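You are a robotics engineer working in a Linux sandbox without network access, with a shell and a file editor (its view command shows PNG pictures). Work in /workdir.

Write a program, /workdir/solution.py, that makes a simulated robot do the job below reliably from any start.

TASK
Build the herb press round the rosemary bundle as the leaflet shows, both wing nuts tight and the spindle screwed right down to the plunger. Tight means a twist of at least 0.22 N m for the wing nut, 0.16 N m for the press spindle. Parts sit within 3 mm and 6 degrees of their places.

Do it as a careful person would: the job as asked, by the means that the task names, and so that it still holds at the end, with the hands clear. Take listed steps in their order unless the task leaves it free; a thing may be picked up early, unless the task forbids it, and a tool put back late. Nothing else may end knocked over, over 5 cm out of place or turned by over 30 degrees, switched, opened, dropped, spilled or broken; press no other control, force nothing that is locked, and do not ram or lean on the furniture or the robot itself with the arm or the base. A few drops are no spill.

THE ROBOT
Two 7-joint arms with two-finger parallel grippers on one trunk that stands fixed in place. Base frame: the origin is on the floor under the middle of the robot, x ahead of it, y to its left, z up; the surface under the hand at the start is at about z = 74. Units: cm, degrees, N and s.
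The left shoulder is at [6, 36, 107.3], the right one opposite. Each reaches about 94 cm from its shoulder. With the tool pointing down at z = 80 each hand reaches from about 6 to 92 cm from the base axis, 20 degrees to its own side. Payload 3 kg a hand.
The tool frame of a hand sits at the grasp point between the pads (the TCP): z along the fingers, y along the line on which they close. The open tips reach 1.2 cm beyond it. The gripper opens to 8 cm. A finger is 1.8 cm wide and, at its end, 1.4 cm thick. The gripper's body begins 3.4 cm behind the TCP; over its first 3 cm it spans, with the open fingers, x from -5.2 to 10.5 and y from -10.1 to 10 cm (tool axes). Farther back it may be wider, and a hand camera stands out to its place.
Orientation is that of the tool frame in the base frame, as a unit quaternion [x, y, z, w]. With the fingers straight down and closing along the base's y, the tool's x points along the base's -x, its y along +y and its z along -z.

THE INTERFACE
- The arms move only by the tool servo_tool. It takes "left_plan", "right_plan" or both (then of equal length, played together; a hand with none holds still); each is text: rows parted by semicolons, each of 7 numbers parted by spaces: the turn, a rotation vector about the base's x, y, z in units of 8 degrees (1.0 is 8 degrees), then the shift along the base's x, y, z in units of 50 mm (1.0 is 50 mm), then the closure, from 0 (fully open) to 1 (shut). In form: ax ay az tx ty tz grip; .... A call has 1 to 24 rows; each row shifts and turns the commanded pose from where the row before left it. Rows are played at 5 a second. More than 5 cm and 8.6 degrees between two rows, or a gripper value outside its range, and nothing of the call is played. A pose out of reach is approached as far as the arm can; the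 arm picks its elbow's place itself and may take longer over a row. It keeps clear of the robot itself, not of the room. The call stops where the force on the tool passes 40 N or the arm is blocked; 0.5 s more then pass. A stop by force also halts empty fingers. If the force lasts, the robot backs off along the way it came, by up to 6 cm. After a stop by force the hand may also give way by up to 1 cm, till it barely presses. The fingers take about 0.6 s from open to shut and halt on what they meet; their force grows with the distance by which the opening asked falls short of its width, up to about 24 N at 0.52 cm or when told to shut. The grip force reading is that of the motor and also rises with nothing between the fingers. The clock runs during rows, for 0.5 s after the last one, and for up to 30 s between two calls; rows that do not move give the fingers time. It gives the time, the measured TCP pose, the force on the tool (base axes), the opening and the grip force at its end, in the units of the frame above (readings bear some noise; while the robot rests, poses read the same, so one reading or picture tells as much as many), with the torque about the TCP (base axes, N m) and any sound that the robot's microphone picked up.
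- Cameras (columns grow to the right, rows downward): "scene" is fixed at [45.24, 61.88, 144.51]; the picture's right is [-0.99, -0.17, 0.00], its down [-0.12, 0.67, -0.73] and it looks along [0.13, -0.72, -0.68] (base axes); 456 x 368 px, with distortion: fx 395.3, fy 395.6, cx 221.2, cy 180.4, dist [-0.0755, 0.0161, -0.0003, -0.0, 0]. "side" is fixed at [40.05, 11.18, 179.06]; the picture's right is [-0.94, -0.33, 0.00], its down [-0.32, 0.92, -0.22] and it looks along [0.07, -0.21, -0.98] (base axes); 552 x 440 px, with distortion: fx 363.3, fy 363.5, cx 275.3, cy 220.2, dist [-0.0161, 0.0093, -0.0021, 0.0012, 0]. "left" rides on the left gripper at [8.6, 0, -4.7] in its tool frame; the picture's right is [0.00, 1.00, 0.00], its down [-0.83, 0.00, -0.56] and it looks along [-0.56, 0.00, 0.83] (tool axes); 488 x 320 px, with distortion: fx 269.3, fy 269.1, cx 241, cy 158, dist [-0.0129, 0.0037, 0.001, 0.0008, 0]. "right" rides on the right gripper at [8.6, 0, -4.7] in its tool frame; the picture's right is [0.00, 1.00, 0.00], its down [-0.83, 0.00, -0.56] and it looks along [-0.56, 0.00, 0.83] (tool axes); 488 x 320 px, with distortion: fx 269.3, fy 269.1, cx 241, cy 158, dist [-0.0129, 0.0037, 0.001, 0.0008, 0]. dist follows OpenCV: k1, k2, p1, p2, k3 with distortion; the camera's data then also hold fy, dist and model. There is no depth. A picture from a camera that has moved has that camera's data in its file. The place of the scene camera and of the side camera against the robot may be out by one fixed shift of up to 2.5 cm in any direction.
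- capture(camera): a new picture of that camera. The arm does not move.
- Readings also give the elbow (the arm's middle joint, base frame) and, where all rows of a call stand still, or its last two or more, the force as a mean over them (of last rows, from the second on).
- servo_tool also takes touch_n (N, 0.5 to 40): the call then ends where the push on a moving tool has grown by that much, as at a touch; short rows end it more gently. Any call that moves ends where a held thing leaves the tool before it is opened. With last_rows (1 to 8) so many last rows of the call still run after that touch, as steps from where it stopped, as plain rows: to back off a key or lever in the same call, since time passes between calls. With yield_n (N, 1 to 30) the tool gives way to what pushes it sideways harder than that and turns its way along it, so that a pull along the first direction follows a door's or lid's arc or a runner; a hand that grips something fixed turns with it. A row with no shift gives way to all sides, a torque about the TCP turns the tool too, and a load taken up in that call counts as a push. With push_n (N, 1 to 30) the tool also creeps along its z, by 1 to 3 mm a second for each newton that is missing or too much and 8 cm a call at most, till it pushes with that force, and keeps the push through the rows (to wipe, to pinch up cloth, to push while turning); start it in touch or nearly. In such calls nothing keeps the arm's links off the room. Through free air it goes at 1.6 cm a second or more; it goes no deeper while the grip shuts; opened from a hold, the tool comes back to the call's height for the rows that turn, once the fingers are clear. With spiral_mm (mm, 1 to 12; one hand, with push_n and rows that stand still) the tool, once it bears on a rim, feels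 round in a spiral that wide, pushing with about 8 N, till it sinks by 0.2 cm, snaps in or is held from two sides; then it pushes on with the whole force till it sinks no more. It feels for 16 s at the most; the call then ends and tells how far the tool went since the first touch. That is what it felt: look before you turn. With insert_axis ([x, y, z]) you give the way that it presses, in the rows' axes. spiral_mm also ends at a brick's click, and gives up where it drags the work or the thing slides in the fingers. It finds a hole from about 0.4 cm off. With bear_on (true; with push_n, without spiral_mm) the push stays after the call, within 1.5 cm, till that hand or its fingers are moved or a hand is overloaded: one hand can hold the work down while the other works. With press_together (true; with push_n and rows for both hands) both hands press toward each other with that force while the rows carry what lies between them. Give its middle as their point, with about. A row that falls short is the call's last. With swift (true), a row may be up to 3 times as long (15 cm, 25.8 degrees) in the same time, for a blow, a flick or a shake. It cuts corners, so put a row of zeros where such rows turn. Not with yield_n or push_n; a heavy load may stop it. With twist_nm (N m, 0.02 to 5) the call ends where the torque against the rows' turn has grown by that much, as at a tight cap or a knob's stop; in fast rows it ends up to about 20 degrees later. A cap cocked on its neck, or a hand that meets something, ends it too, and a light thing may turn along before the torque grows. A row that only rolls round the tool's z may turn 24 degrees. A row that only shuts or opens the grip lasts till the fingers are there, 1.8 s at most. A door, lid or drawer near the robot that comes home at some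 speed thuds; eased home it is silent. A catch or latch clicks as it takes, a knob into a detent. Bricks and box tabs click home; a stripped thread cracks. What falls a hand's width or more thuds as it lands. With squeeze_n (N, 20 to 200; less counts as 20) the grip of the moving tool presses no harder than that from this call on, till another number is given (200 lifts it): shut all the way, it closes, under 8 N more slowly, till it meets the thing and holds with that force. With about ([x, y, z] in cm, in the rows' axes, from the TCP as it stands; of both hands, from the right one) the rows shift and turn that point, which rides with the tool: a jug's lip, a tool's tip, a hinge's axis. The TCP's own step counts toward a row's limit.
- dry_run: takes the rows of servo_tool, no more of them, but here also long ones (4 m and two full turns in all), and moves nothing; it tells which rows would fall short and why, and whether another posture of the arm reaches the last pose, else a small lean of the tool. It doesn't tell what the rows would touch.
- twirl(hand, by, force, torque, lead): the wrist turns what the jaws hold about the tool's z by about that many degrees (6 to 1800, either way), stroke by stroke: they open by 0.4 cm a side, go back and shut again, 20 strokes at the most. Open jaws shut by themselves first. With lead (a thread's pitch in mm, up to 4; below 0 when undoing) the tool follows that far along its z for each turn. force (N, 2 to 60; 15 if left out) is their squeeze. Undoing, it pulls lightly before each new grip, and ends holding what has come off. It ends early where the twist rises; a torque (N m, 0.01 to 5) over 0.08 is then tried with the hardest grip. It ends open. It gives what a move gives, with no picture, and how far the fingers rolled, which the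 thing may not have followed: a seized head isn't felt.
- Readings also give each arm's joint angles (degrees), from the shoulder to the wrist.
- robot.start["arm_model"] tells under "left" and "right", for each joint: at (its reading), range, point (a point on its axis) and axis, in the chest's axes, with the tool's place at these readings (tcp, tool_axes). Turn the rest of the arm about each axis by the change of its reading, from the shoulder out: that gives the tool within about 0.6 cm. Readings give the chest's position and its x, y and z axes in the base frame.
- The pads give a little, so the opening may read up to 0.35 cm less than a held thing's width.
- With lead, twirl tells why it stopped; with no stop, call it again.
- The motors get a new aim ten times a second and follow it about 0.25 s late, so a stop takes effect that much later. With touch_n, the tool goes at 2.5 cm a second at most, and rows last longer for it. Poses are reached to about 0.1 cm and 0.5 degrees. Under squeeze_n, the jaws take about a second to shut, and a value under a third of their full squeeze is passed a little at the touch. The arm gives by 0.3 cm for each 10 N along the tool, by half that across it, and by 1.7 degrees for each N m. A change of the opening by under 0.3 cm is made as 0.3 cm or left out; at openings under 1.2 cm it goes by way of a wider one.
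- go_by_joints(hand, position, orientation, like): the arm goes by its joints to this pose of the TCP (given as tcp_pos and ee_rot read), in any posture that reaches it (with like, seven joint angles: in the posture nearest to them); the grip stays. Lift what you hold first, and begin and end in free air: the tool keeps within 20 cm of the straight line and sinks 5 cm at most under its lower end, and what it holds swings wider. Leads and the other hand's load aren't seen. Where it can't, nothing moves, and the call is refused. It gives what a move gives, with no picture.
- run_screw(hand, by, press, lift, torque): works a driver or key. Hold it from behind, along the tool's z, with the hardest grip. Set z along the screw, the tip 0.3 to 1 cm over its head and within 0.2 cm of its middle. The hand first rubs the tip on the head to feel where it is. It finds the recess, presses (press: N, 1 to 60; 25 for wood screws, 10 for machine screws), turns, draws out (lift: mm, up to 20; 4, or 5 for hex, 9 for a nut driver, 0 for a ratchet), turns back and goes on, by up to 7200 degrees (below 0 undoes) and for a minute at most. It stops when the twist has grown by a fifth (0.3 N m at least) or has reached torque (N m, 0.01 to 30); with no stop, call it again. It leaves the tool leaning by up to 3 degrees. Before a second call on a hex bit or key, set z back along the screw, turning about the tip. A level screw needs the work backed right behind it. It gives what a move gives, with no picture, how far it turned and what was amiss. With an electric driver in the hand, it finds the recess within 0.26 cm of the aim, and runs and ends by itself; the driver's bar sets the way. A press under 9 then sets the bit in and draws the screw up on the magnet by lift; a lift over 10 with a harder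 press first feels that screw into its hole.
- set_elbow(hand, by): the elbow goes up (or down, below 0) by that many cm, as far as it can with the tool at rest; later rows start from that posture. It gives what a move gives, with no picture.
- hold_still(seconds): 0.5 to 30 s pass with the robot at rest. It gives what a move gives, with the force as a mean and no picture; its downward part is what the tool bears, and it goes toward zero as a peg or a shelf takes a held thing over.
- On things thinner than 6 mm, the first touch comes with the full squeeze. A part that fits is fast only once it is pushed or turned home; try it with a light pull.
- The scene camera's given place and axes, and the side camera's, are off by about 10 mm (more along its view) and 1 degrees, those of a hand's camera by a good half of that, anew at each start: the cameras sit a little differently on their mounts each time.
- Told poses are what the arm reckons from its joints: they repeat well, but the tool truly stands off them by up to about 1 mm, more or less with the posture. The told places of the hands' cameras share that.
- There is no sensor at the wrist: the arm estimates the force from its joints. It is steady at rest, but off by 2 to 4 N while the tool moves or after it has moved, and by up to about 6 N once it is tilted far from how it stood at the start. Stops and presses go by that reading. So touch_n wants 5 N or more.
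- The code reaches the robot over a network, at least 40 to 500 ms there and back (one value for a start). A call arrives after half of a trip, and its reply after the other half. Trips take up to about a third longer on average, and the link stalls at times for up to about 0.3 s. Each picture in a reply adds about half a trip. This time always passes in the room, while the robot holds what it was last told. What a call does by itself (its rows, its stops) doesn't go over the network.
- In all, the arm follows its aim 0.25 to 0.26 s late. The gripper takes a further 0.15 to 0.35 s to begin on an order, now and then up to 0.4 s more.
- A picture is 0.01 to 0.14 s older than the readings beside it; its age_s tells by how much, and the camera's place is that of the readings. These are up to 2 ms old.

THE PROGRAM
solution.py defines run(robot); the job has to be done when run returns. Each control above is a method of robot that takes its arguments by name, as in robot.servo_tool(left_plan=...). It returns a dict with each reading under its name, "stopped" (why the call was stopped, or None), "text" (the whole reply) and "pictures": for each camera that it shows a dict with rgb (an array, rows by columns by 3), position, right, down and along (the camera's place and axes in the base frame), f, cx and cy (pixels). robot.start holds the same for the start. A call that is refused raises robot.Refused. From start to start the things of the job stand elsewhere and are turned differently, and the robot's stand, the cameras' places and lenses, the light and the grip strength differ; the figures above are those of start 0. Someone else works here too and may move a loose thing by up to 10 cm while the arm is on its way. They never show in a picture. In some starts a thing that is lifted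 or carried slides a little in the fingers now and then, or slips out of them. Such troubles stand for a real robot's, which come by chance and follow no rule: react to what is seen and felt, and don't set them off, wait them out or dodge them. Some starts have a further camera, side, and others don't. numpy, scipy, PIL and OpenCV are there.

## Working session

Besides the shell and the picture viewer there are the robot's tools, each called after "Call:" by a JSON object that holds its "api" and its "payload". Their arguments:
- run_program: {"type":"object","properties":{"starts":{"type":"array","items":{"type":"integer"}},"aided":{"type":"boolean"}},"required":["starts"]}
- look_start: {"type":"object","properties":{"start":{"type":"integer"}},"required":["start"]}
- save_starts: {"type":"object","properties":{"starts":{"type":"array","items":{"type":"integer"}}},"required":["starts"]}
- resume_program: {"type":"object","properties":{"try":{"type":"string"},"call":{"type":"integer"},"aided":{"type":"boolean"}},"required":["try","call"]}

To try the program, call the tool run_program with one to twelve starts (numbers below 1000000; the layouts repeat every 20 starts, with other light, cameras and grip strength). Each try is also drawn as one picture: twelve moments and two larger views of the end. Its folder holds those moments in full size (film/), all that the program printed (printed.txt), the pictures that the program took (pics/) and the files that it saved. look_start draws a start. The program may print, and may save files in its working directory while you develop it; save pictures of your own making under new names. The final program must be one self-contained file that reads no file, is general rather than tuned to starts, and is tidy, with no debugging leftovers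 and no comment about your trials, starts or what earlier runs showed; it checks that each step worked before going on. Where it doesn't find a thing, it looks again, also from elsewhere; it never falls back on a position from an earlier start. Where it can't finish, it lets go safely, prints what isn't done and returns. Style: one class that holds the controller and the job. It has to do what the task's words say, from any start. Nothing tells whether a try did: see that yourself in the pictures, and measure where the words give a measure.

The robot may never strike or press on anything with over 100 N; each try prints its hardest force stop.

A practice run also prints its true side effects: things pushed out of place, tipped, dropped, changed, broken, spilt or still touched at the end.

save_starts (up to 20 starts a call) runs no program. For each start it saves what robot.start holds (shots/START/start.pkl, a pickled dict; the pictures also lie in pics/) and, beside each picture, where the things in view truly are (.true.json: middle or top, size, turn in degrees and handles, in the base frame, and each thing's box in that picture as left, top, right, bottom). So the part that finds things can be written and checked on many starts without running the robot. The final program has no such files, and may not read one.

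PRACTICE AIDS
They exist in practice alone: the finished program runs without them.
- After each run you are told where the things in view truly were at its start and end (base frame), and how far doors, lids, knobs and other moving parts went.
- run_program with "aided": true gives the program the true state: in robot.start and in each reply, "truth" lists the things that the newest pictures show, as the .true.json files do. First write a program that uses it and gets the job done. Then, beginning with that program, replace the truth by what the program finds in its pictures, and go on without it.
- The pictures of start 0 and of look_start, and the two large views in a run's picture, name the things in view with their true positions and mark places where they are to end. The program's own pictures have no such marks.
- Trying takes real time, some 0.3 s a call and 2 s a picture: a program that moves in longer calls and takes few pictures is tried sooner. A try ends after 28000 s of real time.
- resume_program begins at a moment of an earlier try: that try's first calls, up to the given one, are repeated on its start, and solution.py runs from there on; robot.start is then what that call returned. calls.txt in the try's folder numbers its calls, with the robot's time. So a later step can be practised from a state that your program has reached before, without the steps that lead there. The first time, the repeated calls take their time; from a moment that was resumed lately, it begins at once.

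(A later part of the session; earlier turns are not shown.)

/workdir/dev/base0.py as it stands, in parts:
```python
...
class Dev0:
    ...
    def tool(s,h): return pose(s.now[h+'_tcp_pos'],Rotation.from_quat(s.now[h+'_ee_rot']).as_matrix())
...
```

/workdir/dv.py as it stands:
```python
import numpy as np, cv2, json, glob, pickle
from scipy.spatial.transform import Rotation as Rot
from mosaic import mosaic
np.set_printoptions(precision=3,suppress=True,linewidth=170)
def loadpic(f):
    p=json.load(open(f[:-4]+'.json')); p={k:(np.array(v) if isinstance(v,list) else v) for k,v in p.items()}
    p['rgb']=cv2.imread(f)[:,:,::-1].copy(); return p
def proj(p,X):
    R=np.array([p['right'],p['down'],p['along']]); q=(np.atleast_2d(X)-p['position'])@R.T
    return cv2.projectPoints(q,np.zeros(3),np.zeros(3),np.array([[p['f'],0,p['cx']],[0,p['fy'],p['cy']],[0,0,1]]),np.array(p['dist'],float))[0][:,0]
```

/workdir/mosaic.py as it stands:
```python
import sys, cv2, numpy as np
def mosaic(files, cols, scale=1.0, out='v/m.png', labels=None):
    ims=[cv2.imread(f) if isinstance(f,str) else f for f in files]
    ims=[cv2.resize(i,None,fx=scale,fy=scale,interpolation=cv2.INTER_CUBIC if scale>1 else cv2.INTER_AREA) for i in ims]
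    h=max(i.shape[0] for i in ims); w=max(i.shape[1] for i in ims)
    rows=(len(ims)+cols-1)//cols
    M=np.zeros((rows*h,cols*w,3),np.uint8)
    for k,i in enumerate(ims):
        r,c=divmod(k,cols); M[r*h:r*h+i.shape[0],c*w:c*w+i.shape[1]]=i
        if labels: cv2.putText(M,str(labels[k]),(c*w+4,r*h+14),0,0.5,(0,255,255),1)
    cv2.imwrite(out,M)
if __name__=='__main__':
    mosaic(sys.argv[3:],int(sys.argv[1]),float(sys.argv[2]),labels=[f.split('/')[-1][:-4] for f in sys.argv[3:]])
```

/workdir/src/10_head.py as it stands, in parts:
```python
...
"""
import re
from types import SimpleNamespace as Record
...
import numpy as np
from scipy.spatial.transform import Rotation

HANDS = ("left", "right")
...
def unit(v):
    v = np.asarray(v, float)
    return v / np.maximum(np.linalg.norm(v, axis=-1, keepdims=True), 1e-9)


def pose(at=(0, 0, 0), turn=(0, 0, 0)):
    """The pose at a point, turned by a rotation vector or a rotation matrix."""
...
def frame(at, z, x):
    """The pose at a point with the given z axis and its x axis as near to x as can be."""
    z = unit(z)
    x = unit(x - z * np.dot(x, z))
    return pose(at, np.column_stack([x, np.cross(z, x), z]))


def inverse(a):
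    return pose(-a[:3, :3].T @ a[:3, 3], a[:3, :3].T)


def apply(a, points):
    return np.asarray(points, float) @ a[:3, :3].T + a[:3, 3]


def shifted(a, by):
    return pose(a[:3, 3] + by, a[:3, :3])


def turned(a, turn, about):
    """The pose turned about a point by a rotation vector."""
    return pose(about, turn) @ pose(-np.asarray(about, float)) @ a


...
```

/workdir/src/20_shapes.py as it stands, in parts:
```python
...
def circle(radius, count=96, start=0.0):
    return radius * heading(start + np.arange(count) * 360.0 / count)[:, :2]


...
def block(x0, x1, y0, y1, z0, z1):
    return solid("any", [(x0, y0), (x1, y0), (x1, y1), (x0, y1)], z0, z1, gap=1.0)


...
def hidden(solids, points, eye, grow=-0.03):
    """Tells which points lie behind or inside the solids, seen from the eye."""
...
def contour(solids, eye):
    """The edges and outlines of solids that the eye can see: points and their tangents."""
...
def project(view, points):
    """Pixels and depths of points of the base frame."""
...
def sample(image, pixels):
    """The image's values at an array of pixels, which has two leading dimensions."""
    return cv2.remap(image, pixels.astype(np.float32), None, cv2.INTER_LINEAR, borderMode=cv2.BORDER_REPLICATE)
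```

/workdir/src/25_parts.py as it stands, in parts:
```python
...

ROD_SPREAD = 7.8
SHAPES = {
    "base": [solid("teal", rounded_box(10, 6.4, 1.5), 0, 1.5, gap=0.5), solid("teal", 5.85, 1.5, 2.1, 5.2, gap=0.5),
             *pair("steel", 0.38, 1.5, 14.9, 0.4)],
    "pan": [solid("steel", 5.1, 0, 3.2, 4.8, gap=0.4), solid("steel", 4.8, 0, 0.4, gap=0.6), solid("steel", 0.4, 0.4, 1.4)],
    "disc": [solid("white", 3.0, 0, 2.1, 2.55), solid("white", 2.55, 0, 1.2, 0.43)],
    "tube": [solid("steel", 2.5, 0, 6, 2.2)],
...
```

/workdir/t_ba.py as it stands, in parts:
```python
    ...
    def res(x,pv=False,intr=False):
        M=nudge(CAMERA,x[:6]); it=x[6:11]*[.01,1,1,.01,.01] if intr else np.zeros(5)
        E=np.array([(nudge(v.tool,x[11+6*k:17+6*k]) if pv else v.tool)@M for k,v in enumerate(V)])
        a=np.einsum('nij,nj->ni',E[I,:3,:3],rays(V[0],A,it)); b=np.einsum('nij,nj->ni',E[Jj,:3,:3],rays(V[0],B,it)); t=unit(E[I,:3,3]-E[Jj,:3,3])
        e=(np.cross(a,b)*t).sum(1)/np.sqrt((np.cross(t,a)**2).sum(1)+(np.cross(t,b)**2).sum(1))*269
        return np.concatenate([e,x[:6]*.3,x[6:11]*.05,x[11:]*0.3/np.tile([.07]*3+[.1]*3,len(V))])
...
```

View /workdir/v/a.png

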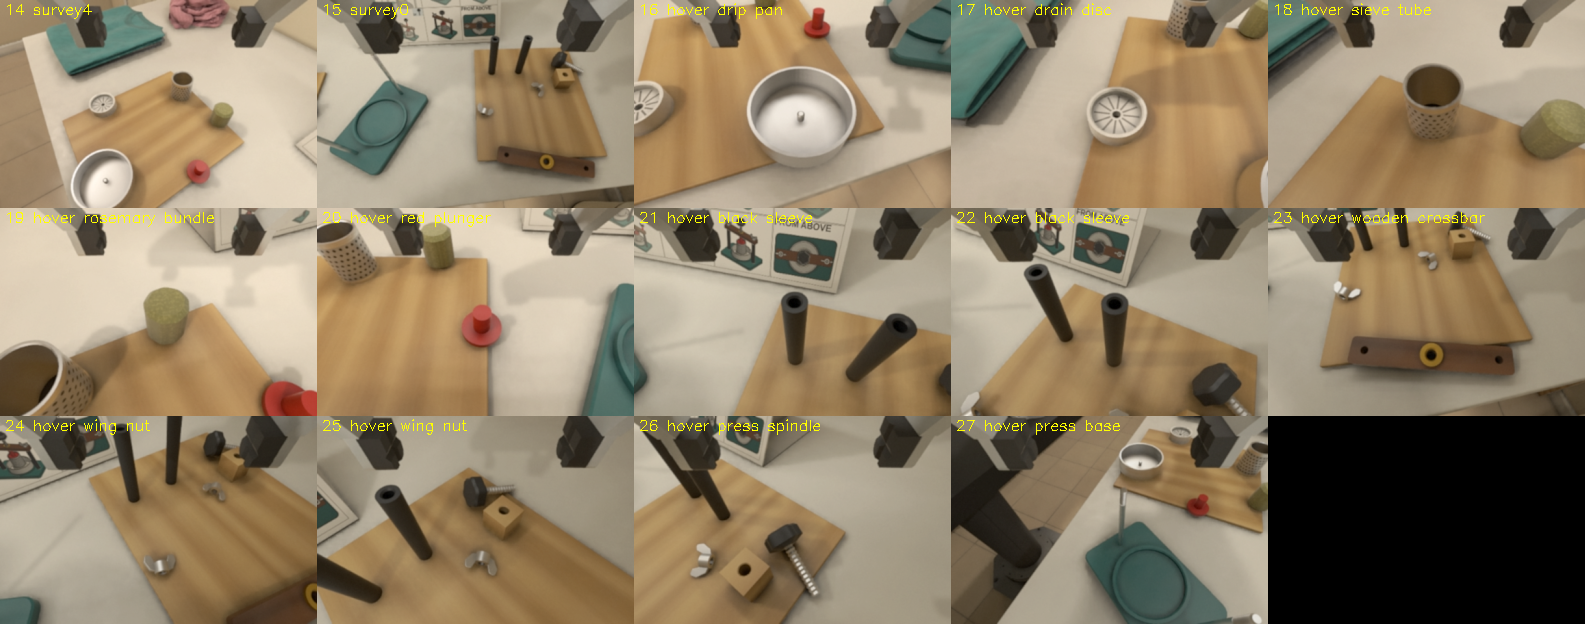

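```bash
cd /workdir; cat > src/30_vision.py <<'EOF'
CAMERA = frame([8.6, 0, -4.7], [-0.5625, 0, 0.8268], Y)


def fingers(width):
    """The two fingers at an opening, in the tool's frame."""
    spans = [sorted((side * (width / 2 + inner), side * (width / 2 + outer))) for inner, outer in ((0, 1.45), (0.3, 2.7))
             for side in (-1, 1)]
    return [block(-0.95, 0.95, *span, -0.7, 1.2) for span in spans[:2]] + [block(-1.1, 1.1, *span, -3.4, -0.7) for span in spans[2:]]


def make_view(picture, hand, width):
    """A hand camera's picture, with the pose of the tool that took it."""
    axes = np.column_stack([picture["right"], picture["down"], picture["along"]])
    told = pose(picture["position"], Rotation.from_matrix(axes).as_matrix())
    image = cv2.GaussianBlur(picture["rgb"].astype(np.float32), (0, 0), 0.7)
    return Record(hand=hand, tool=told @ inverse(CAMERA), eye=told, fingers=fingers(width), rgb=picture["rgb"], image=image,
                  focal=np.array([picture["f"], picture.get("fy", picture["f"])]),
                  centre=np.array([picture["cx"], picture["cy"]]), dist=np.array(picture.get("dist", np.zeros(5)), float))


def rays(view, pixels):
    """The directions of pixels in the camera's frame."""
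    matrix = np.array([[view.focal[0], 0, view.centre[0]], [0, view.focal[1], view.centre[1]], [0, 0, 1]])
    flat = cv2.undistortPoints(np.asarray(pixels, float)[:, None], matrix, view.dist)[:, 0]
    return unit(np.column_stack([flat, np.ones(len(flat))]))


def features(view):
    """Rays and descriptors of the distinct spots in a picture, without those on the fingers."""
    grey = cv2.normalize(view.image.mean(axis=2), None, 0, 255, cv2.NORM_MINMAX).astype(np.uint8)
    spots, codes = cv2.SIFT_create(700, contrastThreshold=0.015, enable_precise_upscale=True).detectAndCompute(grey, None)
    if len(spots) < 2:
        return Record(rays=np.zeros((0, 3)), codes=np.zeros((0, 128)), sizes=np.zeros(0))
    ways = rays(view, [spot.pt for spot in spots])
    free = ~hidden(view.fingers, apply(CAMERA, 30 * ways), CAMERA[:3, 3], grow=1.0)
    return Record(rays=ways[free], codes=np.sqrt(codes / codes.sum(axis=1, keepdims=True))[free],
                  sizes=np.array([spot.size for spot in spots])[free])


def skew_error(a, b, baseline):
    """By how many pixels two rays from the ends of a baseline miss each other."""
    across_a, across_b = np.cross(baseline, a), np.cross(baseline, b)
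    return 270 * (across_a * b).sum(axis=-1) / np.sqrt((across_a ** 2).sum(axis=-1) + (across_b ** 2).sum(axis=-1) + 1e-9)


def ray_depths(a, b, gap):
    """How far along two rays, whose starts lie a gap apart, they come nearest."""
    cosine, along_a, along_b = (a * b).sum(axis=-1), (a * gap).sum(axis=-1), (b * gap).sum(axis=-1)
    sine2 = np.maximum(1 - cosine ** 2, 1e-9)
    return (along_a - cosine * along_b) / sine2, (cosine * along_a - along_b) / sine2


def pair_features(views, found, mount, band, ratio):
    """The spots that two views share: the views' numbers, the rays and the spot's size."""
    pairs = []
    for i, j in combinations(range(len(views)), 2):
        one, other = views[i].tool @ mount, views[j].tool @ mount
        gap = other[:3, 3] - one[:3, 3]
        if np.linalg.norm(gap) < 5 or min(len(found[i].rays), len(found[j].rays)) < 2:
            continue
        unlike = np.sqrt(np.maximum(2 - 2 * found[i].codes @ found[j].codes.T, 0))
        p, q = np.nonzero(unlike < 0.62)
        a, b = found[i].rays[p] @ one[:3, :3].T, found[j].rays[q] @ other[:3, :3].T
        possible = (np.abs(skew_error(a, b, unit(gap))) < band) & (np.min(ray_depths(a, b, gap), axis=0) > 10)
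        table = np.full(unlike.shape, 0.62)
        table[p[possible], q[possible]] = unlike[p[possible], q[possible]]
        best, second = np.partition(table, 1, axis=1)[:, :2].T
        partner = table.argmin(axis=1)
        for k in np.nonzero((best < ratio * second) & (table.argmin(axis=0)[partner] == np.arange(len(best))))[0]:
            pairs.append((i, j, found[i].rays[k], found[j].rays[partner[k]], max(found[i].sizes[k], found[j].sizes[partner[k]])))
    return [np.array(column) for column in zip(*pairs)]


def calibrate(views):
    """Finds how a camera sits on its hand, and the points in space that its views share."""
    found = [features(view) for view in views]
    tools = np.array([view.tool for view in views])
    change = np.zeros(6)

    def lines(trial):
        eyes = tools @ CAMERA @ pose(trial[:3], trial[3:])
        return (np.einsum("nij,nj->ni", eyes[first, :3, :3], a), np.einsum("nij,nj->ni", eyes[second, :3, :3], b),
                eyes[first, :3, 3], eyes[second, :3, 3] - eyes[first, :3, 3])

    def misses(trial):
        u, v, _, gap = lines(trial)
        return np.concatenate([skew_error(u, v, unit(gap)) / np.sqrt(1 + (sizes / 5) ** 2), 0.5 * trial])

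    for band, ratio, scales in ((14, 0.72, (3, 1)), (2.5, 0.85, (1, 0.4))):
        pairs = pair_features(views, found, CAMERA @ pose(change[:3], change[3:]), band, ratio)
        if not pairs:
            return CAMERA, np.zeros((0, 3))
        first, second, a, b, sizes = pairs
        for scale in scales:
            change = least_squares(misses, change, loss="cauchy", f_scale=scale, max_nfev=20).x
    u, v, start, gap = lines(change)
    sharp = (np.abs(misses(change)[:-6]) < 0.7) & ((u * v).sum(axis=1) < 0.985)
    return CAMERA @ pose(change[:3], change[3:]), (start + u * ray_depths(u, v, gap)[0][:, None])[sharp]


def make_part(kind, at):
    solids = SHAPES[kind]
    points = np.vstack([s.points for s in solids])
    middle = (points.min(axis=0) + points.max(axis=0)) / 2
    return Record(kind=kind, solids=solids, pose=at, middle=middle, radius=np.linalg.norm(points - middle, axis=1).max())


def centre(part):
    return apply(part.pose, part.middle)


def in_sight(view, points, others=()):
    """Tells which points of the base frame the picture shows, with the fingers and other parts in the way."""
    eye = view.eye[:3, 3]
    pixels, depth = project(view, points)
    seen = (depth > 3) & (pixels > 3).all(axis=1) & (pixels < np.array(view.image.shape[1::-1]) - 4).all(axis=1)
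    if not seen.any():
        return seen
    back = inverse(view.tool)
    seen[seen] = ~hidden(view.fingers, apply(back, points[seen]), apply(back, eye), grow=0.15)
    for other in others:
        gap, way = centre(other) - eye, points - eye
        share = np.clip(way @ gap / (way ** 2).sum(axis=1), 0, 1)
        near = seen & (np.linalg.norm(way * share[:, None] - gap, axis=1) < other.radius)
        if near.any():
            back = inverse(other.pose)
            seen[near] = ~hidden(other.solids, apply(back, points[near]), apply(back, eye), grow=-0.03)
    return seen


def visible_edges(view, part, others):
    """The part's edge points that a view shows, and their tangents, in the part's frame."""
    points, tangents = contour(part.solids, apply(inverse(part.pose), view.eye[:3, 3]))
    world = apply(part.pose, points)
    broadside = np.abs((unit(world - view.eye[:3, 3]) * (tangents @ part.pose[:3, :3].T)).sum(axis=1)) < 0.92
    seen = broadside & in_sight(view, world, [other for other in others if other is not part])
    return points[seen], tangents[seen]


def match_edges(view, at, points, tangents, reach):
    """Looks across each edge point of a part at a pose for the picture's edge within some pixels."""
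    world = apply(at, points)
    pixels = project(view, world)[0]
    along = unit(project(view, world + 0.02 * tangents @ at[:3, :3].T)[0] - pixels)
    across = along @ [[0, 1], [-1, 0]]
    steps = np.arange(-2 * reach - 2, 2 * reach + 2.01, 0.5)
    line = pixels[:, None] + across[:, None] * steps[:, None]
    before, middle, after = (sample(view.image, line + along[:, None] * k) for k in (-1.2, 0, 1.2))
    profile = (before + middle + after) / 3
    slope = np.linalg.norm(profile[:, 2:] - profile[:, :-2], axis=2)
    drift = np.linalg.norm(after - before, axis=2)[:, 2:-2] / 2.4
    strength = np.maximum(slope[:, 1:-1] - drift, 0) / (profile[:, 2:-2].mean(axis=2) + 25)
    peaks = (slope[:, 1:-1] >= slope[:, :-2]) & (slope[:, 1:-1] > slope[:, 2:])
    merit = peaks * np.sqrt(strength) * np.exp(-0.5 * (steps[2:-2] / reach) ** 2)
    row, k = np.arange(len(points)), merit.argmax(axis=1)
    low, top, high = slope[row, k], slope[row, k + 1], slope[row, k + 2]
    offset = steps[k + 2] + 0.25 * np.clip((low - high) / np.minimum(low - 2 * top + high, -1e-9), -2, 2)
    weight = peaks[row, k] * strength[row, k] ** 2 / (strength[row, k] ** 2 + 0.04 ** 2)
    pull = np.stack([((project(view, world + 0.01 * axis)[0] - pixels) * across).sum(axis=1) / 0.01 for axis in np.eye(3)], axis=1)
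    return Record(world=world, pixels=pixels, offset=offset, weight=weight, pull=pull)


def levers(match, axes):
    """How a shift and a turn in the given axes move each matched point across its edge."""
    pull = match.pull @ axes[:3, :3]
    return np.hstack([pull, np.radians(np.cross(apply(inverse(axes), match.world), pull))])


def trust(match, reach):
    return match.weight / (1 + (match.offset / (0.6 * reach)) ** 2) / (0.7 * reach) ** 2


def fit_pose(part, views, slack, others=(), axes=None, reaches=(4, 3, 2, 1.5, 1, 1)):
    """Moves a part onto its edges in the views, held by a slack in each of six ways; returns the share of edges met."""
    axes = pose(centre(part)) if axes is None else axes
    stiffness, moved, matches = 1 / np.square(slack), np.zeros(6), []
    for count, reach in enumerate(reaches):
        if count % 3 == 0:
            edges = [(view, *visible_edges(view, part, others)) for view in views]
        matches = [match_edges(view, part.pose, points, tangents, reach) for view, points, tangents in edges if len(points)]
        system, force = np.diag(stiffness), -stiffness * moved
        for match in matches:
            rows, weights = levers(match, axes), trust(match, reach)
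            system += rows.T @ (rows * weights[:, None])
            force += rows.T @ (weights * match.offset)
        step = np.linalg.solve(system, force)
        moved += step
        part.pose = axes @ pose(step[:3], step[3:]) @ inverse(axes) @ part.pose
    met = np.concatenate([np.zeros(0)] + [match.weight * np.exp(-0.5 * (match.offset / 0.9) ** 2) for match in matches])
    return met.sum() / max(len(met), 25)


def fit_mounts(parts, views, mounts, reaches=(2, 1.5, 1.5, 1, 1, 1)):
    """Adjusts the cameras' mounts together with the parts' poses until all views agree."""
    size = 6 * (len(parts) + len(HANDS))
    stiffness = 1 / np.square(np.concatenate([[1, 1, 1, 10, 10, 10]] * len(parts) + [[0.3] * 6] * len(HANDS)))
    edges = [(view, k, *visible_edges(view, part, parts)) for view in views for k, part in enumerate(parts)]
    for reach in reaches:
        system, force = np.diag(stiffness), np.zeros(size)
        for view, k, points, tangents in edges:
            if len(points):
                match = match_edges(view, parts[k].pose, points, tangents, reach)
                rows = np.hstack([levers(match, pose(centre(parts[k]))), -levers(match, view.eye)])
                weights = trust(match, reach)
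                cells = np.concatenate([6 * k + np.arange(6), 6 * (len(parts) + HANDS.index(view.hand)) + np.arange(6)])
                system[np.ix_(cells, cells)] += rows.T @ (rows * weights[:, None])
                force[cells] += rows.T @ (weights * match.offset)
        steps = np.linalg.solve(system, force).reshape(-1, 6)
        for part, step in zip(parts, steps):
            part.pose = shifted(turned(part.pose, step[3:], centre(part)), step[:3])
        for hand, step in zip(HANDS, steps[len(parts):]):
            mounts[hand] = mounts[hand] @ pose(step[:3], step[3:])
        for view in views:
            view.eye = view.tool @ mounts[view.hand]


EOF
sed -i 's/^import re$/import re\nfrom itertools import combinations/; s/^from scipy.spatial.transform import Rotation/from scipy.optimize import least_squares\nfrom scipy.spatial.transform import Rotation/' src/10_head.py
cat >> src/25_parts.py <<'EOF'


EOF
cat > lab.py <<'EOF'
from dv import *
import time,sys,os
for f in sorted(glob.glob('src/[1-3]*.py')): exec(compile(open(f).read(),f,'exec'))
NAMES={'press base':'base','drip pan':'pan','drain disc':'disc','sieve tube':'tube','rosemary bundle':'bundle','red plunger':'plunger','wooden crossbar':'crossbar','black sleeve':'sleeve','wing nut':'nut','press spindle':'spindle'}
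def load(d):
    log=pickle.load(open(d+'/log.pkl','rb')); V=[]
    for l in log:
        v=make_view(l['pic'],l['cam'],l['now'][l['cam']+'_gripper_width']); v.tag=l['tag']; v.now=l['now']; v.truth=l['truth']; V.append(v)
    for h in HANDS:
        b=np.mean([v.tool[:3,3]-v.now[h+'_tcp_pos'] for v in V if v.hand==h and v.tag.startswith('s')],0)
        for v in V:
            if v.hand==h: v.tool=shifted(v.tool,-b)
    return V
def truths(V):
    T={}
    for v in V[:16]:
        by={}
        for t in v.truth or []: by.setdefault(t['name'],[]).append(t)
        for n,l in by.items():
            if len(l)>=len(T.get(n,[])): T[n]=l
    return T
def draw(v,parts,sc=3,crop=None,pad=10,size=None,others=None):
    im=cv2.resize((255*(v.rgb[:,:,::-1]/255.)**0.75).astype(np.uint8),None,fx=sc,fy=sc,interpolation=cv2.INTER_CUBIC); U=[]
    for p in parts:
        e=visible_edges(v,p,parts if others is None else others)
        if not len(e[0]): continue
        m=match_edges(v,p.pose,*e,1)
        if crop is None or p is crop: U.append(m.pixels)
        for u,o,w in zip(m.pixels,m.offset,m.weight):
            cv2.circle(im,tuple(np.round(((u+.5)*sc-.5)*4).astype(int)),4,(0,255,0) if w>0.3 and abs(o)<0.8 else (0,0,255),-1,cv2.LINE_AA,2)
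    if crop is not None and U:
        U=np.vstack(U); c=(U.min(0)+U.max(0))/2; r=(U.max(0)-U.min(0)).max()/2+pad
        im=cv2.getRectSubPix(im,(int(2*r*sc),)*2,tuple(c*sc))
    if size: im=cv2.resize(im,(size,size),interpolation=cv2.INTER_AREA)
    return im[::-1,::-1].copy()
def delta(M): D=inverse(CAMERA)@M; return np.concatenate([D[:3,3],Rotation.from_matrix(D[:3,:3]).as_rotvec(degrees=True)])
RUNS=sorted(glob.glob('runs/01[45]*'))
EOF
cat > t1.py <<'EOF'
from lab import *
out={}
for d in RUNS:
    V=load(d); S=[v for v in V if v.tag.startswith('s')]; T=truths(V); t0=time.time(); M={}; cloud=[]
    for h in HANDS:
        M[h],c=calibrate([v for v in S if v.hand==h]); cloud.append(c)
    t1=time.time()-t0
    for v in V: v.eye=v.tool@M[v.hand]
    M0=dict(M); parts=[]
    for n,l in T.items():
        for t in l:
            k=NAMES.get(n) or ('left board' if n=='parts board' else None)
            if k and t['tilt']==0:
                p=make_part(k,pose([*t['centre'][:2],t['foot_top_z'][0]],Z*t['yaw'])); p.true=p.pose.copy(); parts.append(p)
    q=[fit_pose(p,S,[1,1,1,5,5,5],parts) for p in parts]
    e0=np.array([centre(p)-apply(p.true,p.middle) for p in parts])
    fit_mounts(parts,S,M); q1=[fit_pose(p,S,[1,1,1,5,5,5],parts,reaches=(1,)) for p in parts]
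    e1=np.array([centre(p)-apply(p.true,p.middle) for p in parts])
    print(d[5:],[len(c) for c in cloud],f'{t1:.1f}s {time.time()-t0:.1f}s q {np.mean(q):.2f} {np.mean(q1):.2f}','e0',np.median(e0,0).round(2),np.abs(e0).mean().round(3),'e1',np.median(e1,0).round(2),np.abs(e1).mean().round(3),*[(delta(M[h])-delta(M0[h])).round(2) for h in HANDS])
    out[d]=(M0,M,cloud,[(p.kind,p.pose,p.true,a) for p,a in zip(parts,q1)])
pickle.dump(out,open('v/cal.pkl','wb'))
EOF
python3 t1.py
```

```text
014_start10 [379, 488] 1.3s 3.5s q 0.73 0.75 e0 [-0.09  0.08 -0.09] 0.097 e1 [-0.07  0.09  0.  ] 0.06 [-0.17  0.12 -0.12 -0.01  0.25 -0.07] [-0.03 -0.09 -0.09 -0.12  0.01  0.01]
014_start23 [484, 475] 0.9s 2.9s q 0.70 0.73 e0 [-0.04  0.05 -0.21] 0.102 e1 [-0.04  0.01 -0.12] 0.071 [ 0.22  0.03 -0.03  0.05 -0.24  0.21] [-0.18 -0.12 -0.1  -0.22  0.22  0.06]
014_start46 [622, 463] 0.9s 2.9s q 0.69 0.69 e0 [ 0.04 -0.06  0.06] 0.058 e1 [ 0.05 -0.02  0.05] 0.053 [-0.03 -0.16 -0.01 -0.19  0.08 -0.15] [-0.07 -0.06 -0.04 -0.06  0.09 -0.12]
014_start78 [658, 845] 1.1s 3.0s q 0.74 0.74 e0 [-0.02 -0.01 -0.05] 0.038 e1 [-0.03 -0.01  0.02] 0.035 [-0.08  0.03 -0.08  0.02  0.12 -0.12] [ 0.06  0.08 -0.02  0.04 -0.09  0.  ]
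015_start20 [771, 730] 0.9s 3.0s q 0.71 0.69 e0 [ 0.    0.02 -0.08] 0.05 e1 [-0.01  0.01 -0.09] 0.054 [-0.03 -0.03  0.06 -0.05  0.07  0.06] [-0.08  0.06 -0.06  0.1   0.08  0.14]
015_start24 [465, 670] 0.8s 2.3s q 0.69 0.68 e0 [-0.03  0.03 -0.1 ] 0.057 e1 [-0.01  0.05 -0.09] 0.054 [ 0.04  0.03  0.08  0.04 -0.02 -0.04] [ 0.04 -0.01 -0.05 -0.01 -0.04 -0.05]
015_start27 [577, 755] 1.0s 3.3s q 0.75 0.76 e0 [ 0.02  0.03 -0.04] 0.04 e1 [ 0.02  0.03 -0.01] 0.037 [ 0.   -0.05 -0.01 -0.02  0.    0.03] [-0.02  0.05 -0.04  0.02  0.04  0.03]
015_start29 [562, 1044] 1.1s 3.1s q 0.71 0.71 e0 [-0.04  0.04  0.01] 0.045 e1 [-0.02  0.04 -0.  ] 0.045 [ 0.09  0.06  0.09  0.09 -0.12 -0.06] [-0.07 -0.01 -0.05  0.01  0.13  0.01]
015_start30 [342, 592] 1.2s 3.6s q 0.70 0.75 e0 [ 0.04  0.01 -0.18] 0.087 e1 [ 0.05 -0.01 -0.13] 0.075 [-0.14  0.03 -0.   -0.05  0.15  0.1 ] [-0.06 -0.39  0.01 -0.37  0.1  -0.03]
015_start31 [829, 1352] 1.3s 3.2s q 0.74 0.76 e0 [-0.03  0.01 -0.07] 0.059 e1 [-0.04 -0.01 -0.02] 0.047 [-0.03  0.03 -0.04  0.05  0.1  -0.12] [ 0.01  0.04 -0.09 -0.01 -0.01 -0.13]
015_start32 [475, 649] 1.0s 3.1s q 0.70 0.72 e0 [ 0.03 -0.05  0.04] 0.057 e1 [ 0.01 -0.06  0.09] 0.055 [-0.27  0.11 -0.12  0.06  0.31  0.06] [-0.22 -0.01 -0.05  0.    0.25  0.  ]
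015_start35 [349, 475] 1.0s 3.0s q 0.68 0.69 e0 [ 0.02  0.   -0.  ] 0.049 e1 [ 0.02  0.01 -0.07] 0.055 [ 0.18 -0.01  0.13  0.05 -0.18 -0.08] [ 0.02 -0.01 -0.04 -0.02 -0.02 -0.08]
015_start36 [719, 766] 1.1s 3.0s q 0.66 0.71 e0 [-0.03 -0.06  0.1 ] 0.072 e1 [-0.04 -0.03  0.04] 0.054 [-0.03 -0.06  0.09  0.05  0.05 -0.15] [-0.12 -0.05 -0.08 -0.1   0.16 -0.11]
015_start38 [560, 877] 1.1s 3.1s q 0.72 0.74 e0 [-0.   -0.03 -0.04] 0.046 e1 [-0.   -0.   -0.05] 0.045 [-0.01 -0.16  0.04 -0.12 -0.01  0.02] [-0.02  0.04 -0.09  0.04  0.03  0.04]
015_start39 [1016, 355] 1.2s 3.4s q 0.73 0.74 e0 [-0.01  0.05 -0.02] 0.041 e1 [-0.02  0.05 -0.03] 0.046 [ 0.04  0.03  0.    0.06 -0.05 -0.08] [-0.15  0.01 -0.02  0.01  0.21 -0.09]
015_start43 [580, 478] 1.1s 3.3s q 0.71 0.72 e0 [-0.1  -0.05 -0.04] 0.075 e1 [-0.08 -0.02 -0.06] 0.063 [-0.03 -0.06 -0.08 -0.07  0.06 -0.15] [-0.16 -0.24  0.14 -0.26  0.18 -0.08]
```

```bash
cd /workdir; cat > t2.py <<'EOF'
from lab import *
ims=[]
for d,i in (('runs/015_start24',18),('runs/015_start31',20),('runs/015_start36',21)):
    v=load(d)[i]; im=(255*(v.rgb[200:,:,::-1]/255.)**0.55).astype(np.uint8)
    ims.append(cv2.resize(im,None,fx=3.2,fy=3.2,interpolation=cv2.INTER_CUBIC))
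cv2.imwrite('v/a.png',np.vstack(ims))
EOF
python3 t2.py
```

```text
(no output)
```

View /workdir/v/a.png

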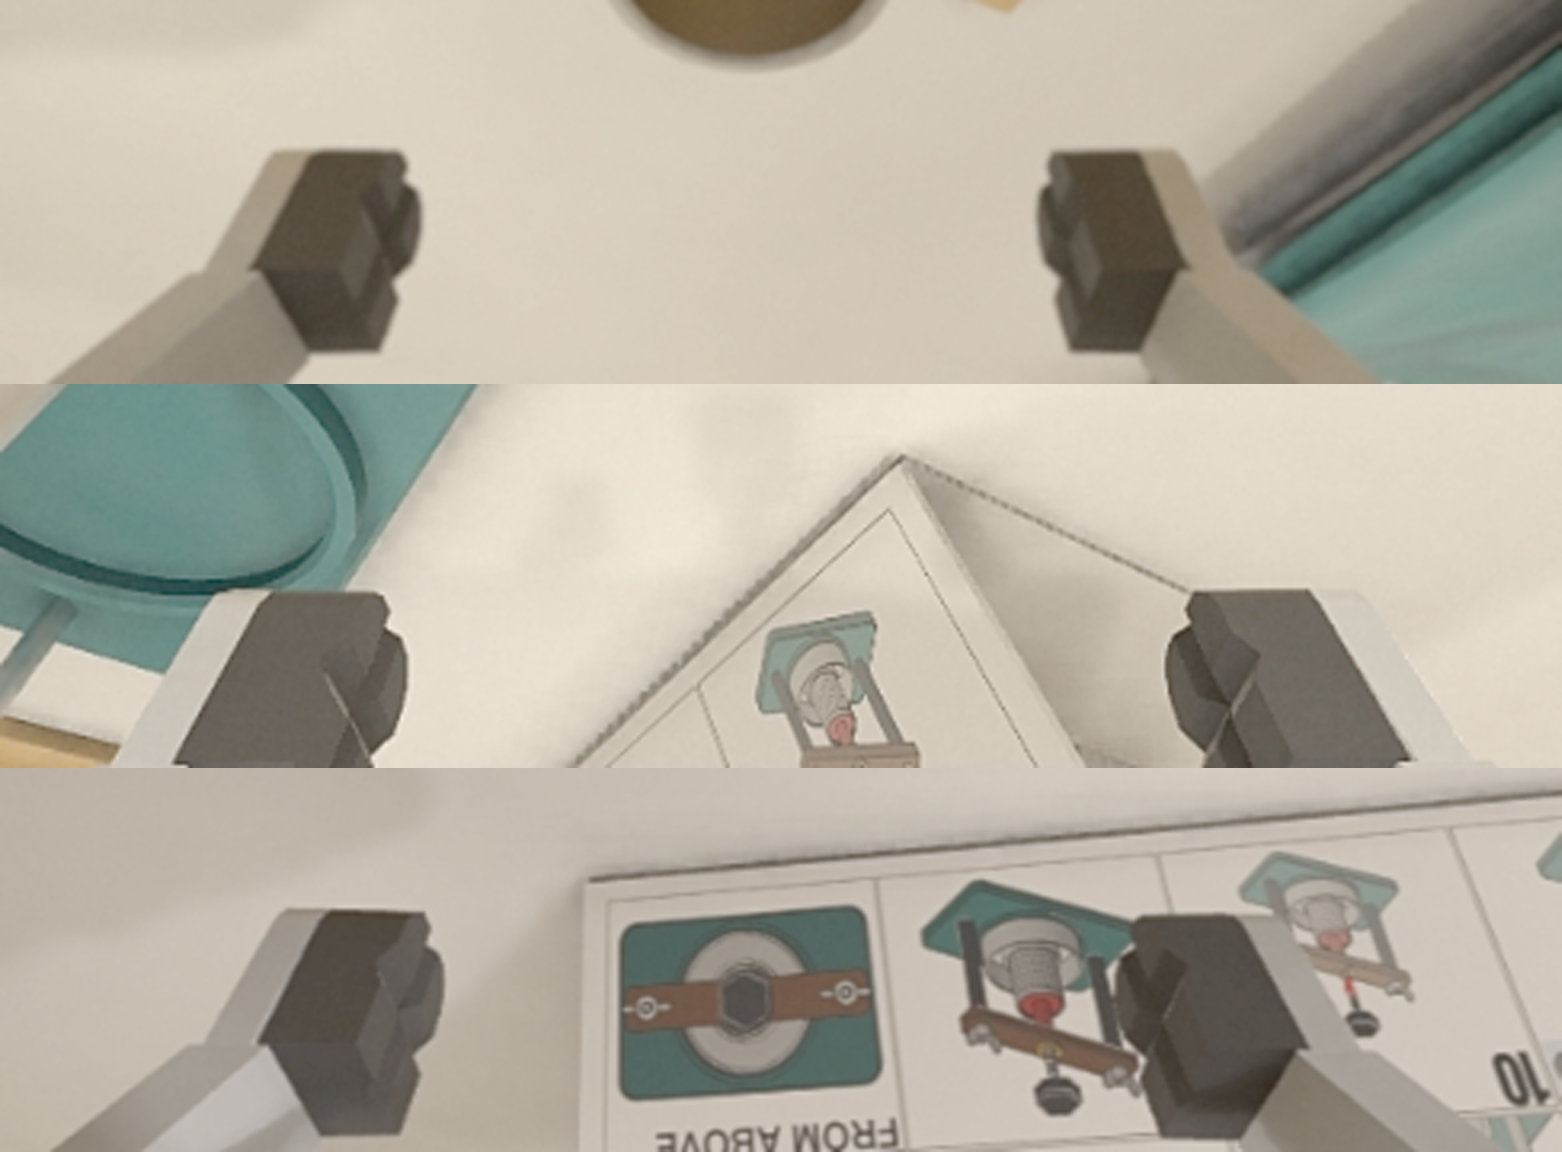

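```bash
cd /workdir; cat > t3.py <<'EOF'
from lab import *
cal=pickle.load(open('v/cal.pkl','rb'))
def pad(zt,y1,y0):
    P=[];T=[]
    for s in(-1,1):
        for y in np.linspace(4.2,4.75,6): P.append([.9,s*y,zt]); T.append(Y)
        for f in np.linspace(0,1,8): P.append([.9,s*(y1+(y0-y1)*f),1.0-1.4*f]); T.append(Z)
    return np.array(P),np.array(T)
D=[]
for d in RUNS:
    V=load(d); M=cal[d][1]
    for v in V: v.eye=v.tool@M[v.hand]
    D.append((d,V,M))
x=np.array([1.2,4.9,4.9])
for it in range(3):
    est=[]
    for d,V,M in D:
        for h in HANDS:
            S=[v for v in V if v.hand==h and v.tag.startswith('s')]; m_=M[h].copy(); P,T=pad(*x); tot=np.zeros(3)
            for reach in (5,4,3,2,1,1):
                H=np.eye(3)*1e-3; g=np.zeros(3); ms=[]
                for v in S:
                    v.eye=v.tool@m_; m=match_edges(v,v.tool,P,T,reach); J=-m.pull@v.tool[:3,:3]; w=trust(m,reach); H+=J.T@(J*w[:,None]); g+=J.T@(w*m.offset); ms.append(m.offset*np.sign((m.pull@v.tool[:3,:3]*np.where(T[:,1:2]>0,Z,Y*np.sign(P[:,1:2]))).sum(1)))
                s=np.linalg.solve(H,g); m_=shifted(m_,s); tot+=s
            est.append(np.concatenate([tot,np.median(ms,0)]))
    est=np.array(est); med=np.median(est,0); print(x,'shift med',med[:3],'mad',np.median(np.abs(est[:,:3]-med[:3]),0)*1.48,'max',np.abs(est[:,:3]-med[:3]).max(0)); print(med[3:].round(2))
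    def res(p):
        a=Record(eye=CAMERA,focal=S[0].focal,centre=S[0].centre,dist=S[0].dist); b=Record(**{**vars(a),'eye':shifted(CAMERA,med[:3])})
        P0,T=pad(*x); P1=pad(*p)[0]; u0=project(b,P0)[0]; t=unit(project(b,P0+.02*T)[0]-u0); n=t@[[0,1],[-1,0]]
        sg=np.sign(((project(b,P0+.02*np.where(T[:,1:2]>0,Z,Y*np.sign(P0[:,1:2])))[0]-u0)*n).sum(1))
        return ((project(a,P1)[0]-u0)*n).sum(1)*sg-med[3:]
    x=least_squares(res,x).x
print(x)
EOF
python3 t3.py
```

```text
[1.2 4.9 4.9] shift med [-0.075 -0.021  0.274] mad [0.028 0.026 0.048] max [0.113 0.072 0.129]
[-0.14 -0.06 -0.01  0.07  0.12  0.04 -0.07 -0.03  0.02  0.06  0.09  0.1   0.13 -1.8  -0.11 -0.06 -0.01  0.03  0.08  0.09 -0.1  -0.08 -0.02  0.05  0.06  0.09  0.15 -2.05]
[0.982 4.959 4.923] shift med [-0.016 -0.019  0.012] mad [0.027 0.026 0.051] max [0.108 0.071 0.134]
[-0.17 -0.09 -0.    0.01  0.09  0.16 -0.26 -0.49 -0.3  -0.12  0.05  0.22  0.41  0.56 -0.12 -0.06 -0.    0.05  0.1   0.11 -1.85 -0.49 -0.35 -0.15  0.06  0.2   0.42  0.62]
[0.982 4.938 4.956] shift med [-0.001 -0.019 -0.001] mad [0.027 0.024 0.051] max [0.107 0.072 0.136]
[-0.18 -0.1  -0.02  0.02  0.1   0.15  0.76  0.08  0.1   0.07  0.05 -0.   -0.04 -0.1  -0.12 -0.06 -0.01  0.05  0.09  0.11 -1.21  0.09  0.05  0.05  0.04  0.   -0.03 -0.05]
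[0.984 4.938 4.957]
```

```bash
cd /workdir; python3 - <<'EOF'
s=open('src/30_vision.py').read()
s=s.replace('''def make_view(picture''','''def pad_edges():
    """The tip and side edges of the open pads, in the tool's frame: points and tangents."""
    tips = [(0.9, side * y, 0.984) for side in (-1, 1) for y in np.linspace(4.2, 4.75, 6)]
    sides = [(0.9, side * 4.947, z) for side in (-1, 1) for z in np.linspace(-0.4, 0.8, 7)]
    return np.array(tips + sides), np.array([Y] * len(tips) + [Z] * len(sides))


def make_view(picture''')
s=s.replace("eye=told, fingers=fingers(width), rgb","eye=told, width=width, fingers=fingers(width), rgb")
s=s.replace('''                force[cells] += rows.T @ (weights * match.offset)
''','''                force[cells] += rows.T @ (weights * match.offset)
        for view in views:
            if view.width > 7.9:
                match = match_edges(view, view.tool, *pad_edges(), 2 * reach)
                rows, weights = -levers(match, view.eye), 4 * trust(match, 2 * reach)
                cells = 6 * (len(parts) + HANDS.index(view.hand)) + np.arange(6)
                system[np.ix_(cells, cells)] += rows.T @ (rows * weights[:, None])
                force[cells] += rows.T @ (weights * match.offset)
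''')
s=s.replace("reaches=(2, 1.5, 1.5, 1, 1, 1)","reaches=(2.5, 2, 1.5, 1.5, 1, 1, 1)")
s+='''def table_white(views):
    """The colour in which a camera shows the bare table."""
    grid = np.array([(x, y, TABLE) for x in np.arange(45, 92, 2.0) for y in np.arange(-56, 57, 2.0)])
    colours = np.vstack([sample(view.image, project(view, grid[None])[0])[0][in_sight(view, grid)] for view in views])
    return np.median(colours[colours[:, 2] >= np.percentile(colours[:, 2], 65)], axis=0)


def tints(colours, white):
    """Redness, yellowness and brightness against the table's white, all as logarithms."""
    red, green, blue = np.moveaxis(np.log(np.maximum(colours, 0) / white + 0.06), -1, 0)
    return np.stack([red - green, green - blue, (red + green + blue) / 3], axis=-1)


'''
open('src/30_vision.py','w').write(s)
s=open('src/25_parts.py').read()
s=s.replace("ROD_SPREAD = 7.8\n","TABLE = 74.0\nBOARD = 0.8\nROD_SPREAD = 7.8\n")
open('src/25_parts.py','w').write(s)
EOF
python3 t1.py | cut -c1-130
cat > t4.py <<'EOF'
from lab import *
cal=pickle.load(open('v/cal.pkl','rb'))
import collections
C=collections.defaultdict(list)
for d in RUNS:
    V=load(d); M=cal[d][1]; parts=[make_part(k,P) for k,P,_,_ in cal[d][3]]
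    for h in HANDS:
        S=[v for v in V if v.hand==h and v.tag.startswith('s')]
        for v in S: v.eye=v.tool@M[h]
        w=table_white(S); print(w.round(0),end='')
        for v in S:
            for p in parts:
                for s in p.solids:
                    pts=apply(p.pose,s.skin[::3]); ok=in_sight(v,pts,parts)
                    if ok.sum()>5: C[(p.kind if s.colour in('steel','black') else '',s.colour)].append(tints(sample(v.image,project(v,pts[ok][None])[0])[0],w)[np.random.permutation(ok.sum())[:30]])
            g=np.array([(x,y,74) for x in np.arange(58,80,2.) for y in np.arange(-20,20,2.)]); ok=in_sight(v,g,parts)
            if ok.any(): C[('','table')].append(tints(sample(v.image,project(v,g[ok][None])[0])[0],w))
print()
for k,l in C.items():
    a=np.vstack(l); print(k,len(a),*[np.percentile(a[:,i],[5,25,50,75,95]).round(2) for i in range(3)])
EOF
python3 t4.py
```

```text
014_start10 [379, 488] 1.3s 3.9s q 0.73 0.75 e0 [-0.09  0.08 -0.09] 0.097 e1 [-0.07  0.09 -0.02] 0.061 [-0.15  0.11 -0.09 -0.02  0
014_start23 [484, 475] 1.1s 3.6s q 0.70 0.73 e0 [-0.04  0.05 -0.21] 0.102 e1 [-0.06  0.01 -0.09] 0.06 [ 0.21  0.09 -0.07  0.12 -0.
014_start46 [622, 463] 1.0s 3.3s q 0.69 0.69 e0 [ 0.04 -0.06  0.06] 0.058 e1 [ 0.06 -0.02  0.05] 0.052 [-0.02 -0.09 -0.02 -0.12  0
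014_start78 [658, 845] 1.1s 3.1s q 0.74 0.74 e0 [-0.02 -0.01 -0.05] 0.038 e1 [-0.02 -0.02  0.01] 0.034 [-0.11  0.01 -0.09 -0.    0
015_start20 [771, 730] 1.0s 3.4s q 0.71 0.69 e0 [ 0.    0.02 -0.08] 0.05 e1 [-0.    0.02 -0.05] 0.045 [ 0.03  0.03  0.04  0.01 -0.
015_start24 [465, 670] 0.9s 2.8s q 0.69 0.68 e0 [-0.03  0.03 -0.1 ] 0.057 e1 [-0.01  0.05 -0.08] 0.056 [-0.03  0.03  0.06  0.04  0
015_start27 [577, 755] 1.1s 3.6s q 0.75 0.76 e0 [ 0.02  0.03 -0.04] 0.04 e1 [ 0.02  0.03 -0.03] 0.04 [-0.02 -0.02 -0.    0.03  0.0
015_start29 [562, 1044] 1.1s 3.2s q 0.71 0.71 e0 [-0.04  0.04  0.01] 0.045 e1 [-0.02  0.05 -0.04] 0.048 [ 0.07  0.02  0.13  0.05 -
015_start30 [342, 592] 1.1s 3.4s q 0.70 0.75 e0 [ 0.04  0.01 -0.18] 0.087 e1 [ 0.05 -0.02 -0.11] 0.069 [-0.17  0.08 -0.05  0.    0
015_start31 [829, 1352] 1.3s 3.2s q 0.74 0.76 e0 [-0.03  0.01 -0.07] 0.059 e1 [-0.03 -0.   -0.02] 0.046 [-0.04 -0.07 -0.01 -0.07  
015_start32 [475, 649] 1.1s 3.6s q 0.70 0.72 e0 [ 0.03 -0.05  0.04] 0.057 e1 [ 0.02 -0.06  0.03] 0.046 [-0.26  0.06 -0.1   0.02  0
015_start35 [349, 475] 1.0s 3.0s q 0.68 0.70 e0 [ 0.02  0.   -0.  ] 0.049 e1 [ 0.02  0.01 -0.06] 0.052 [ 0.15 -0.02  0.13  0.03 -0
015_start36 [719, 766] 1.0s 2.8s q 0.66 0.71 e0 [-0.03 -0.06  0.1 ] 0.072 e1 [-0.03 -0.04 -0.01] 0.047 [-0.11 -0.17  0.2  -0.07  0
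015_start38 [560, 877] 1.0s 3.1s q 0.72 0.74 e0 [-0.   -0.03 -0.04] 0.046 e1 [-0.   -0.   -0.03] 0.042 [-0.02 -0.14  0.03 -0.1   0
015_start39 [1016, 355] 1.1s 3.4s q 0.73 0.74 e0 [-0.01  0.05 -0.02] 0.041 e1 [-0.02  0.05 -0.04] 0.045 [-0.02  0.    0.04  0.03  
015_start43 [580, 478] 1.2s 3.6s q 0.71 0.72 e0 [-0.1  -0.05 -0.04] 0.075 e1 [-0.09 -0.02 -0.05] 0.059 [-0.05 -0.07 -0.08 -0.09  0
[160. 143. 127.][152. 132. 114.][169. 161. 139.][149. 141. 126.][213. 183. 156.][209. 176. 148.][193. 175. 152.][164. 151. 133.][165. 193. 188.][155. 144. 123.][215. 198. 172.][180. 169. 147.][175. 158. 136.][152. 137. 116.][185. 171. 150.][161. 154. 139.][219. 198. 170.][173. 162. 143.][238. 221. 195.][222. 197. 170.][165. 147. 129.][161. 144. 123.][175. 161. 145.][167. 154. 135.][206. 181. 158.][189. 175. 159.][158. 144. 126.][175. 156. 136.][175. 162. 143.][158. 145. 129.][223. 200. 174.][195. 178. 158.]
('', 'teal') 10735 [-0.52 -0.44 -0.39 -0.34 -0.17] [-0.07 -0.05 -0.05 -0.04  0.01] [-1.24 -0.86 -0.72 -0.62 -0.49]
('base', 'steel') 10381 [-0.4  -0.21 -0.06 -0.    0.05] [-0.05 -0.03 -0.01  0.01  0.07] [-1.03 -0.69 -0.43 -0.25 -0.  ]
('pan', 'steel') 9946 [-0.04 -0.02 -0.    0.03  0.2 ] [-0.07 -0.05 -0.03  0.02  0.33] [-0.75 -0.42 -0.21 -0.01  0.24]
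('', 'white') 6920 [-0.02 -0.01  0.    0.06  0.14] [-0.02 -0.02 -0.01  0.07  0.19] [-0.66 -0.3  -0.06  0.04  0.15]
('tube', 'steel') 3350 [-0.    0.03  0.12  0.17  0.2 ] [-0.02  0.03  0.16  0.24  0.32] [-0.93 -0.73 -0.55 -0.29  0.01]
('', 'green') 7435 [0.01 0.02 0.07 0.13 0.17] [0.22 0.28 0.33 0.38 0.47] [-1.11 -0.8  -0.56 -0.4  -0.26]
('', 'red') 5777 [0.38 0.6  0.84 1.02 1.24] [0.   0.07 0.16 0.29 0.42] [-1.57 -1.11 -0.88 -0.69 -0.49]
('', 'wood') 10341 [0.13 0.18 0.2  0.21 0.24] [0.2  0.31 0.34 0.37 0.41] [-0.81 -0.53 -0.4  -0.3  -0.19]
('', 'table') 20220 [-0.02 -0.01 -0.    0.    0.01] [-0.01 -0.01 -0.    0.01  0.02] [-0.35 -0.08  0.02  0.08  0.16]
('', 'brown') 2512 [0.15 0.24 0.28 0.32 0.38] [0.09 0.18 0.3  0.4  0.56] [-1.64 -1.29 -1.11 -0.94 -0.72]
('', 'brass') 1569 [0.17 0.2  0.23 0.26 0.34] [0.54 0.62 0.68 0.75 0.86] [-1.35 -0.97 -0.74 -0.5  -0.22]
('crossbar', 'black') 1457 [0.21 0.28 0.33 0.39 0.49] [0.09 0.17 0.25 0.31 0.4 ] [-2.43 -2.   -1.61 -1.4  -1.19]
('sleeve', 'black') 8198 [0.   0.09 0.16 0.19 0.24] [-0.    0.12  0.25  0.32  0.42] [-1.81 -1.57 -1.16 -0.81 -0.44]
('nut', 'steel') 458 [-0.02  0.05  0.12  0.18  0.22] [-0.05  0.04  0.15  0.29  0.38] [-1.05 -0.85 -0.65 -0.36  0.01]
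```

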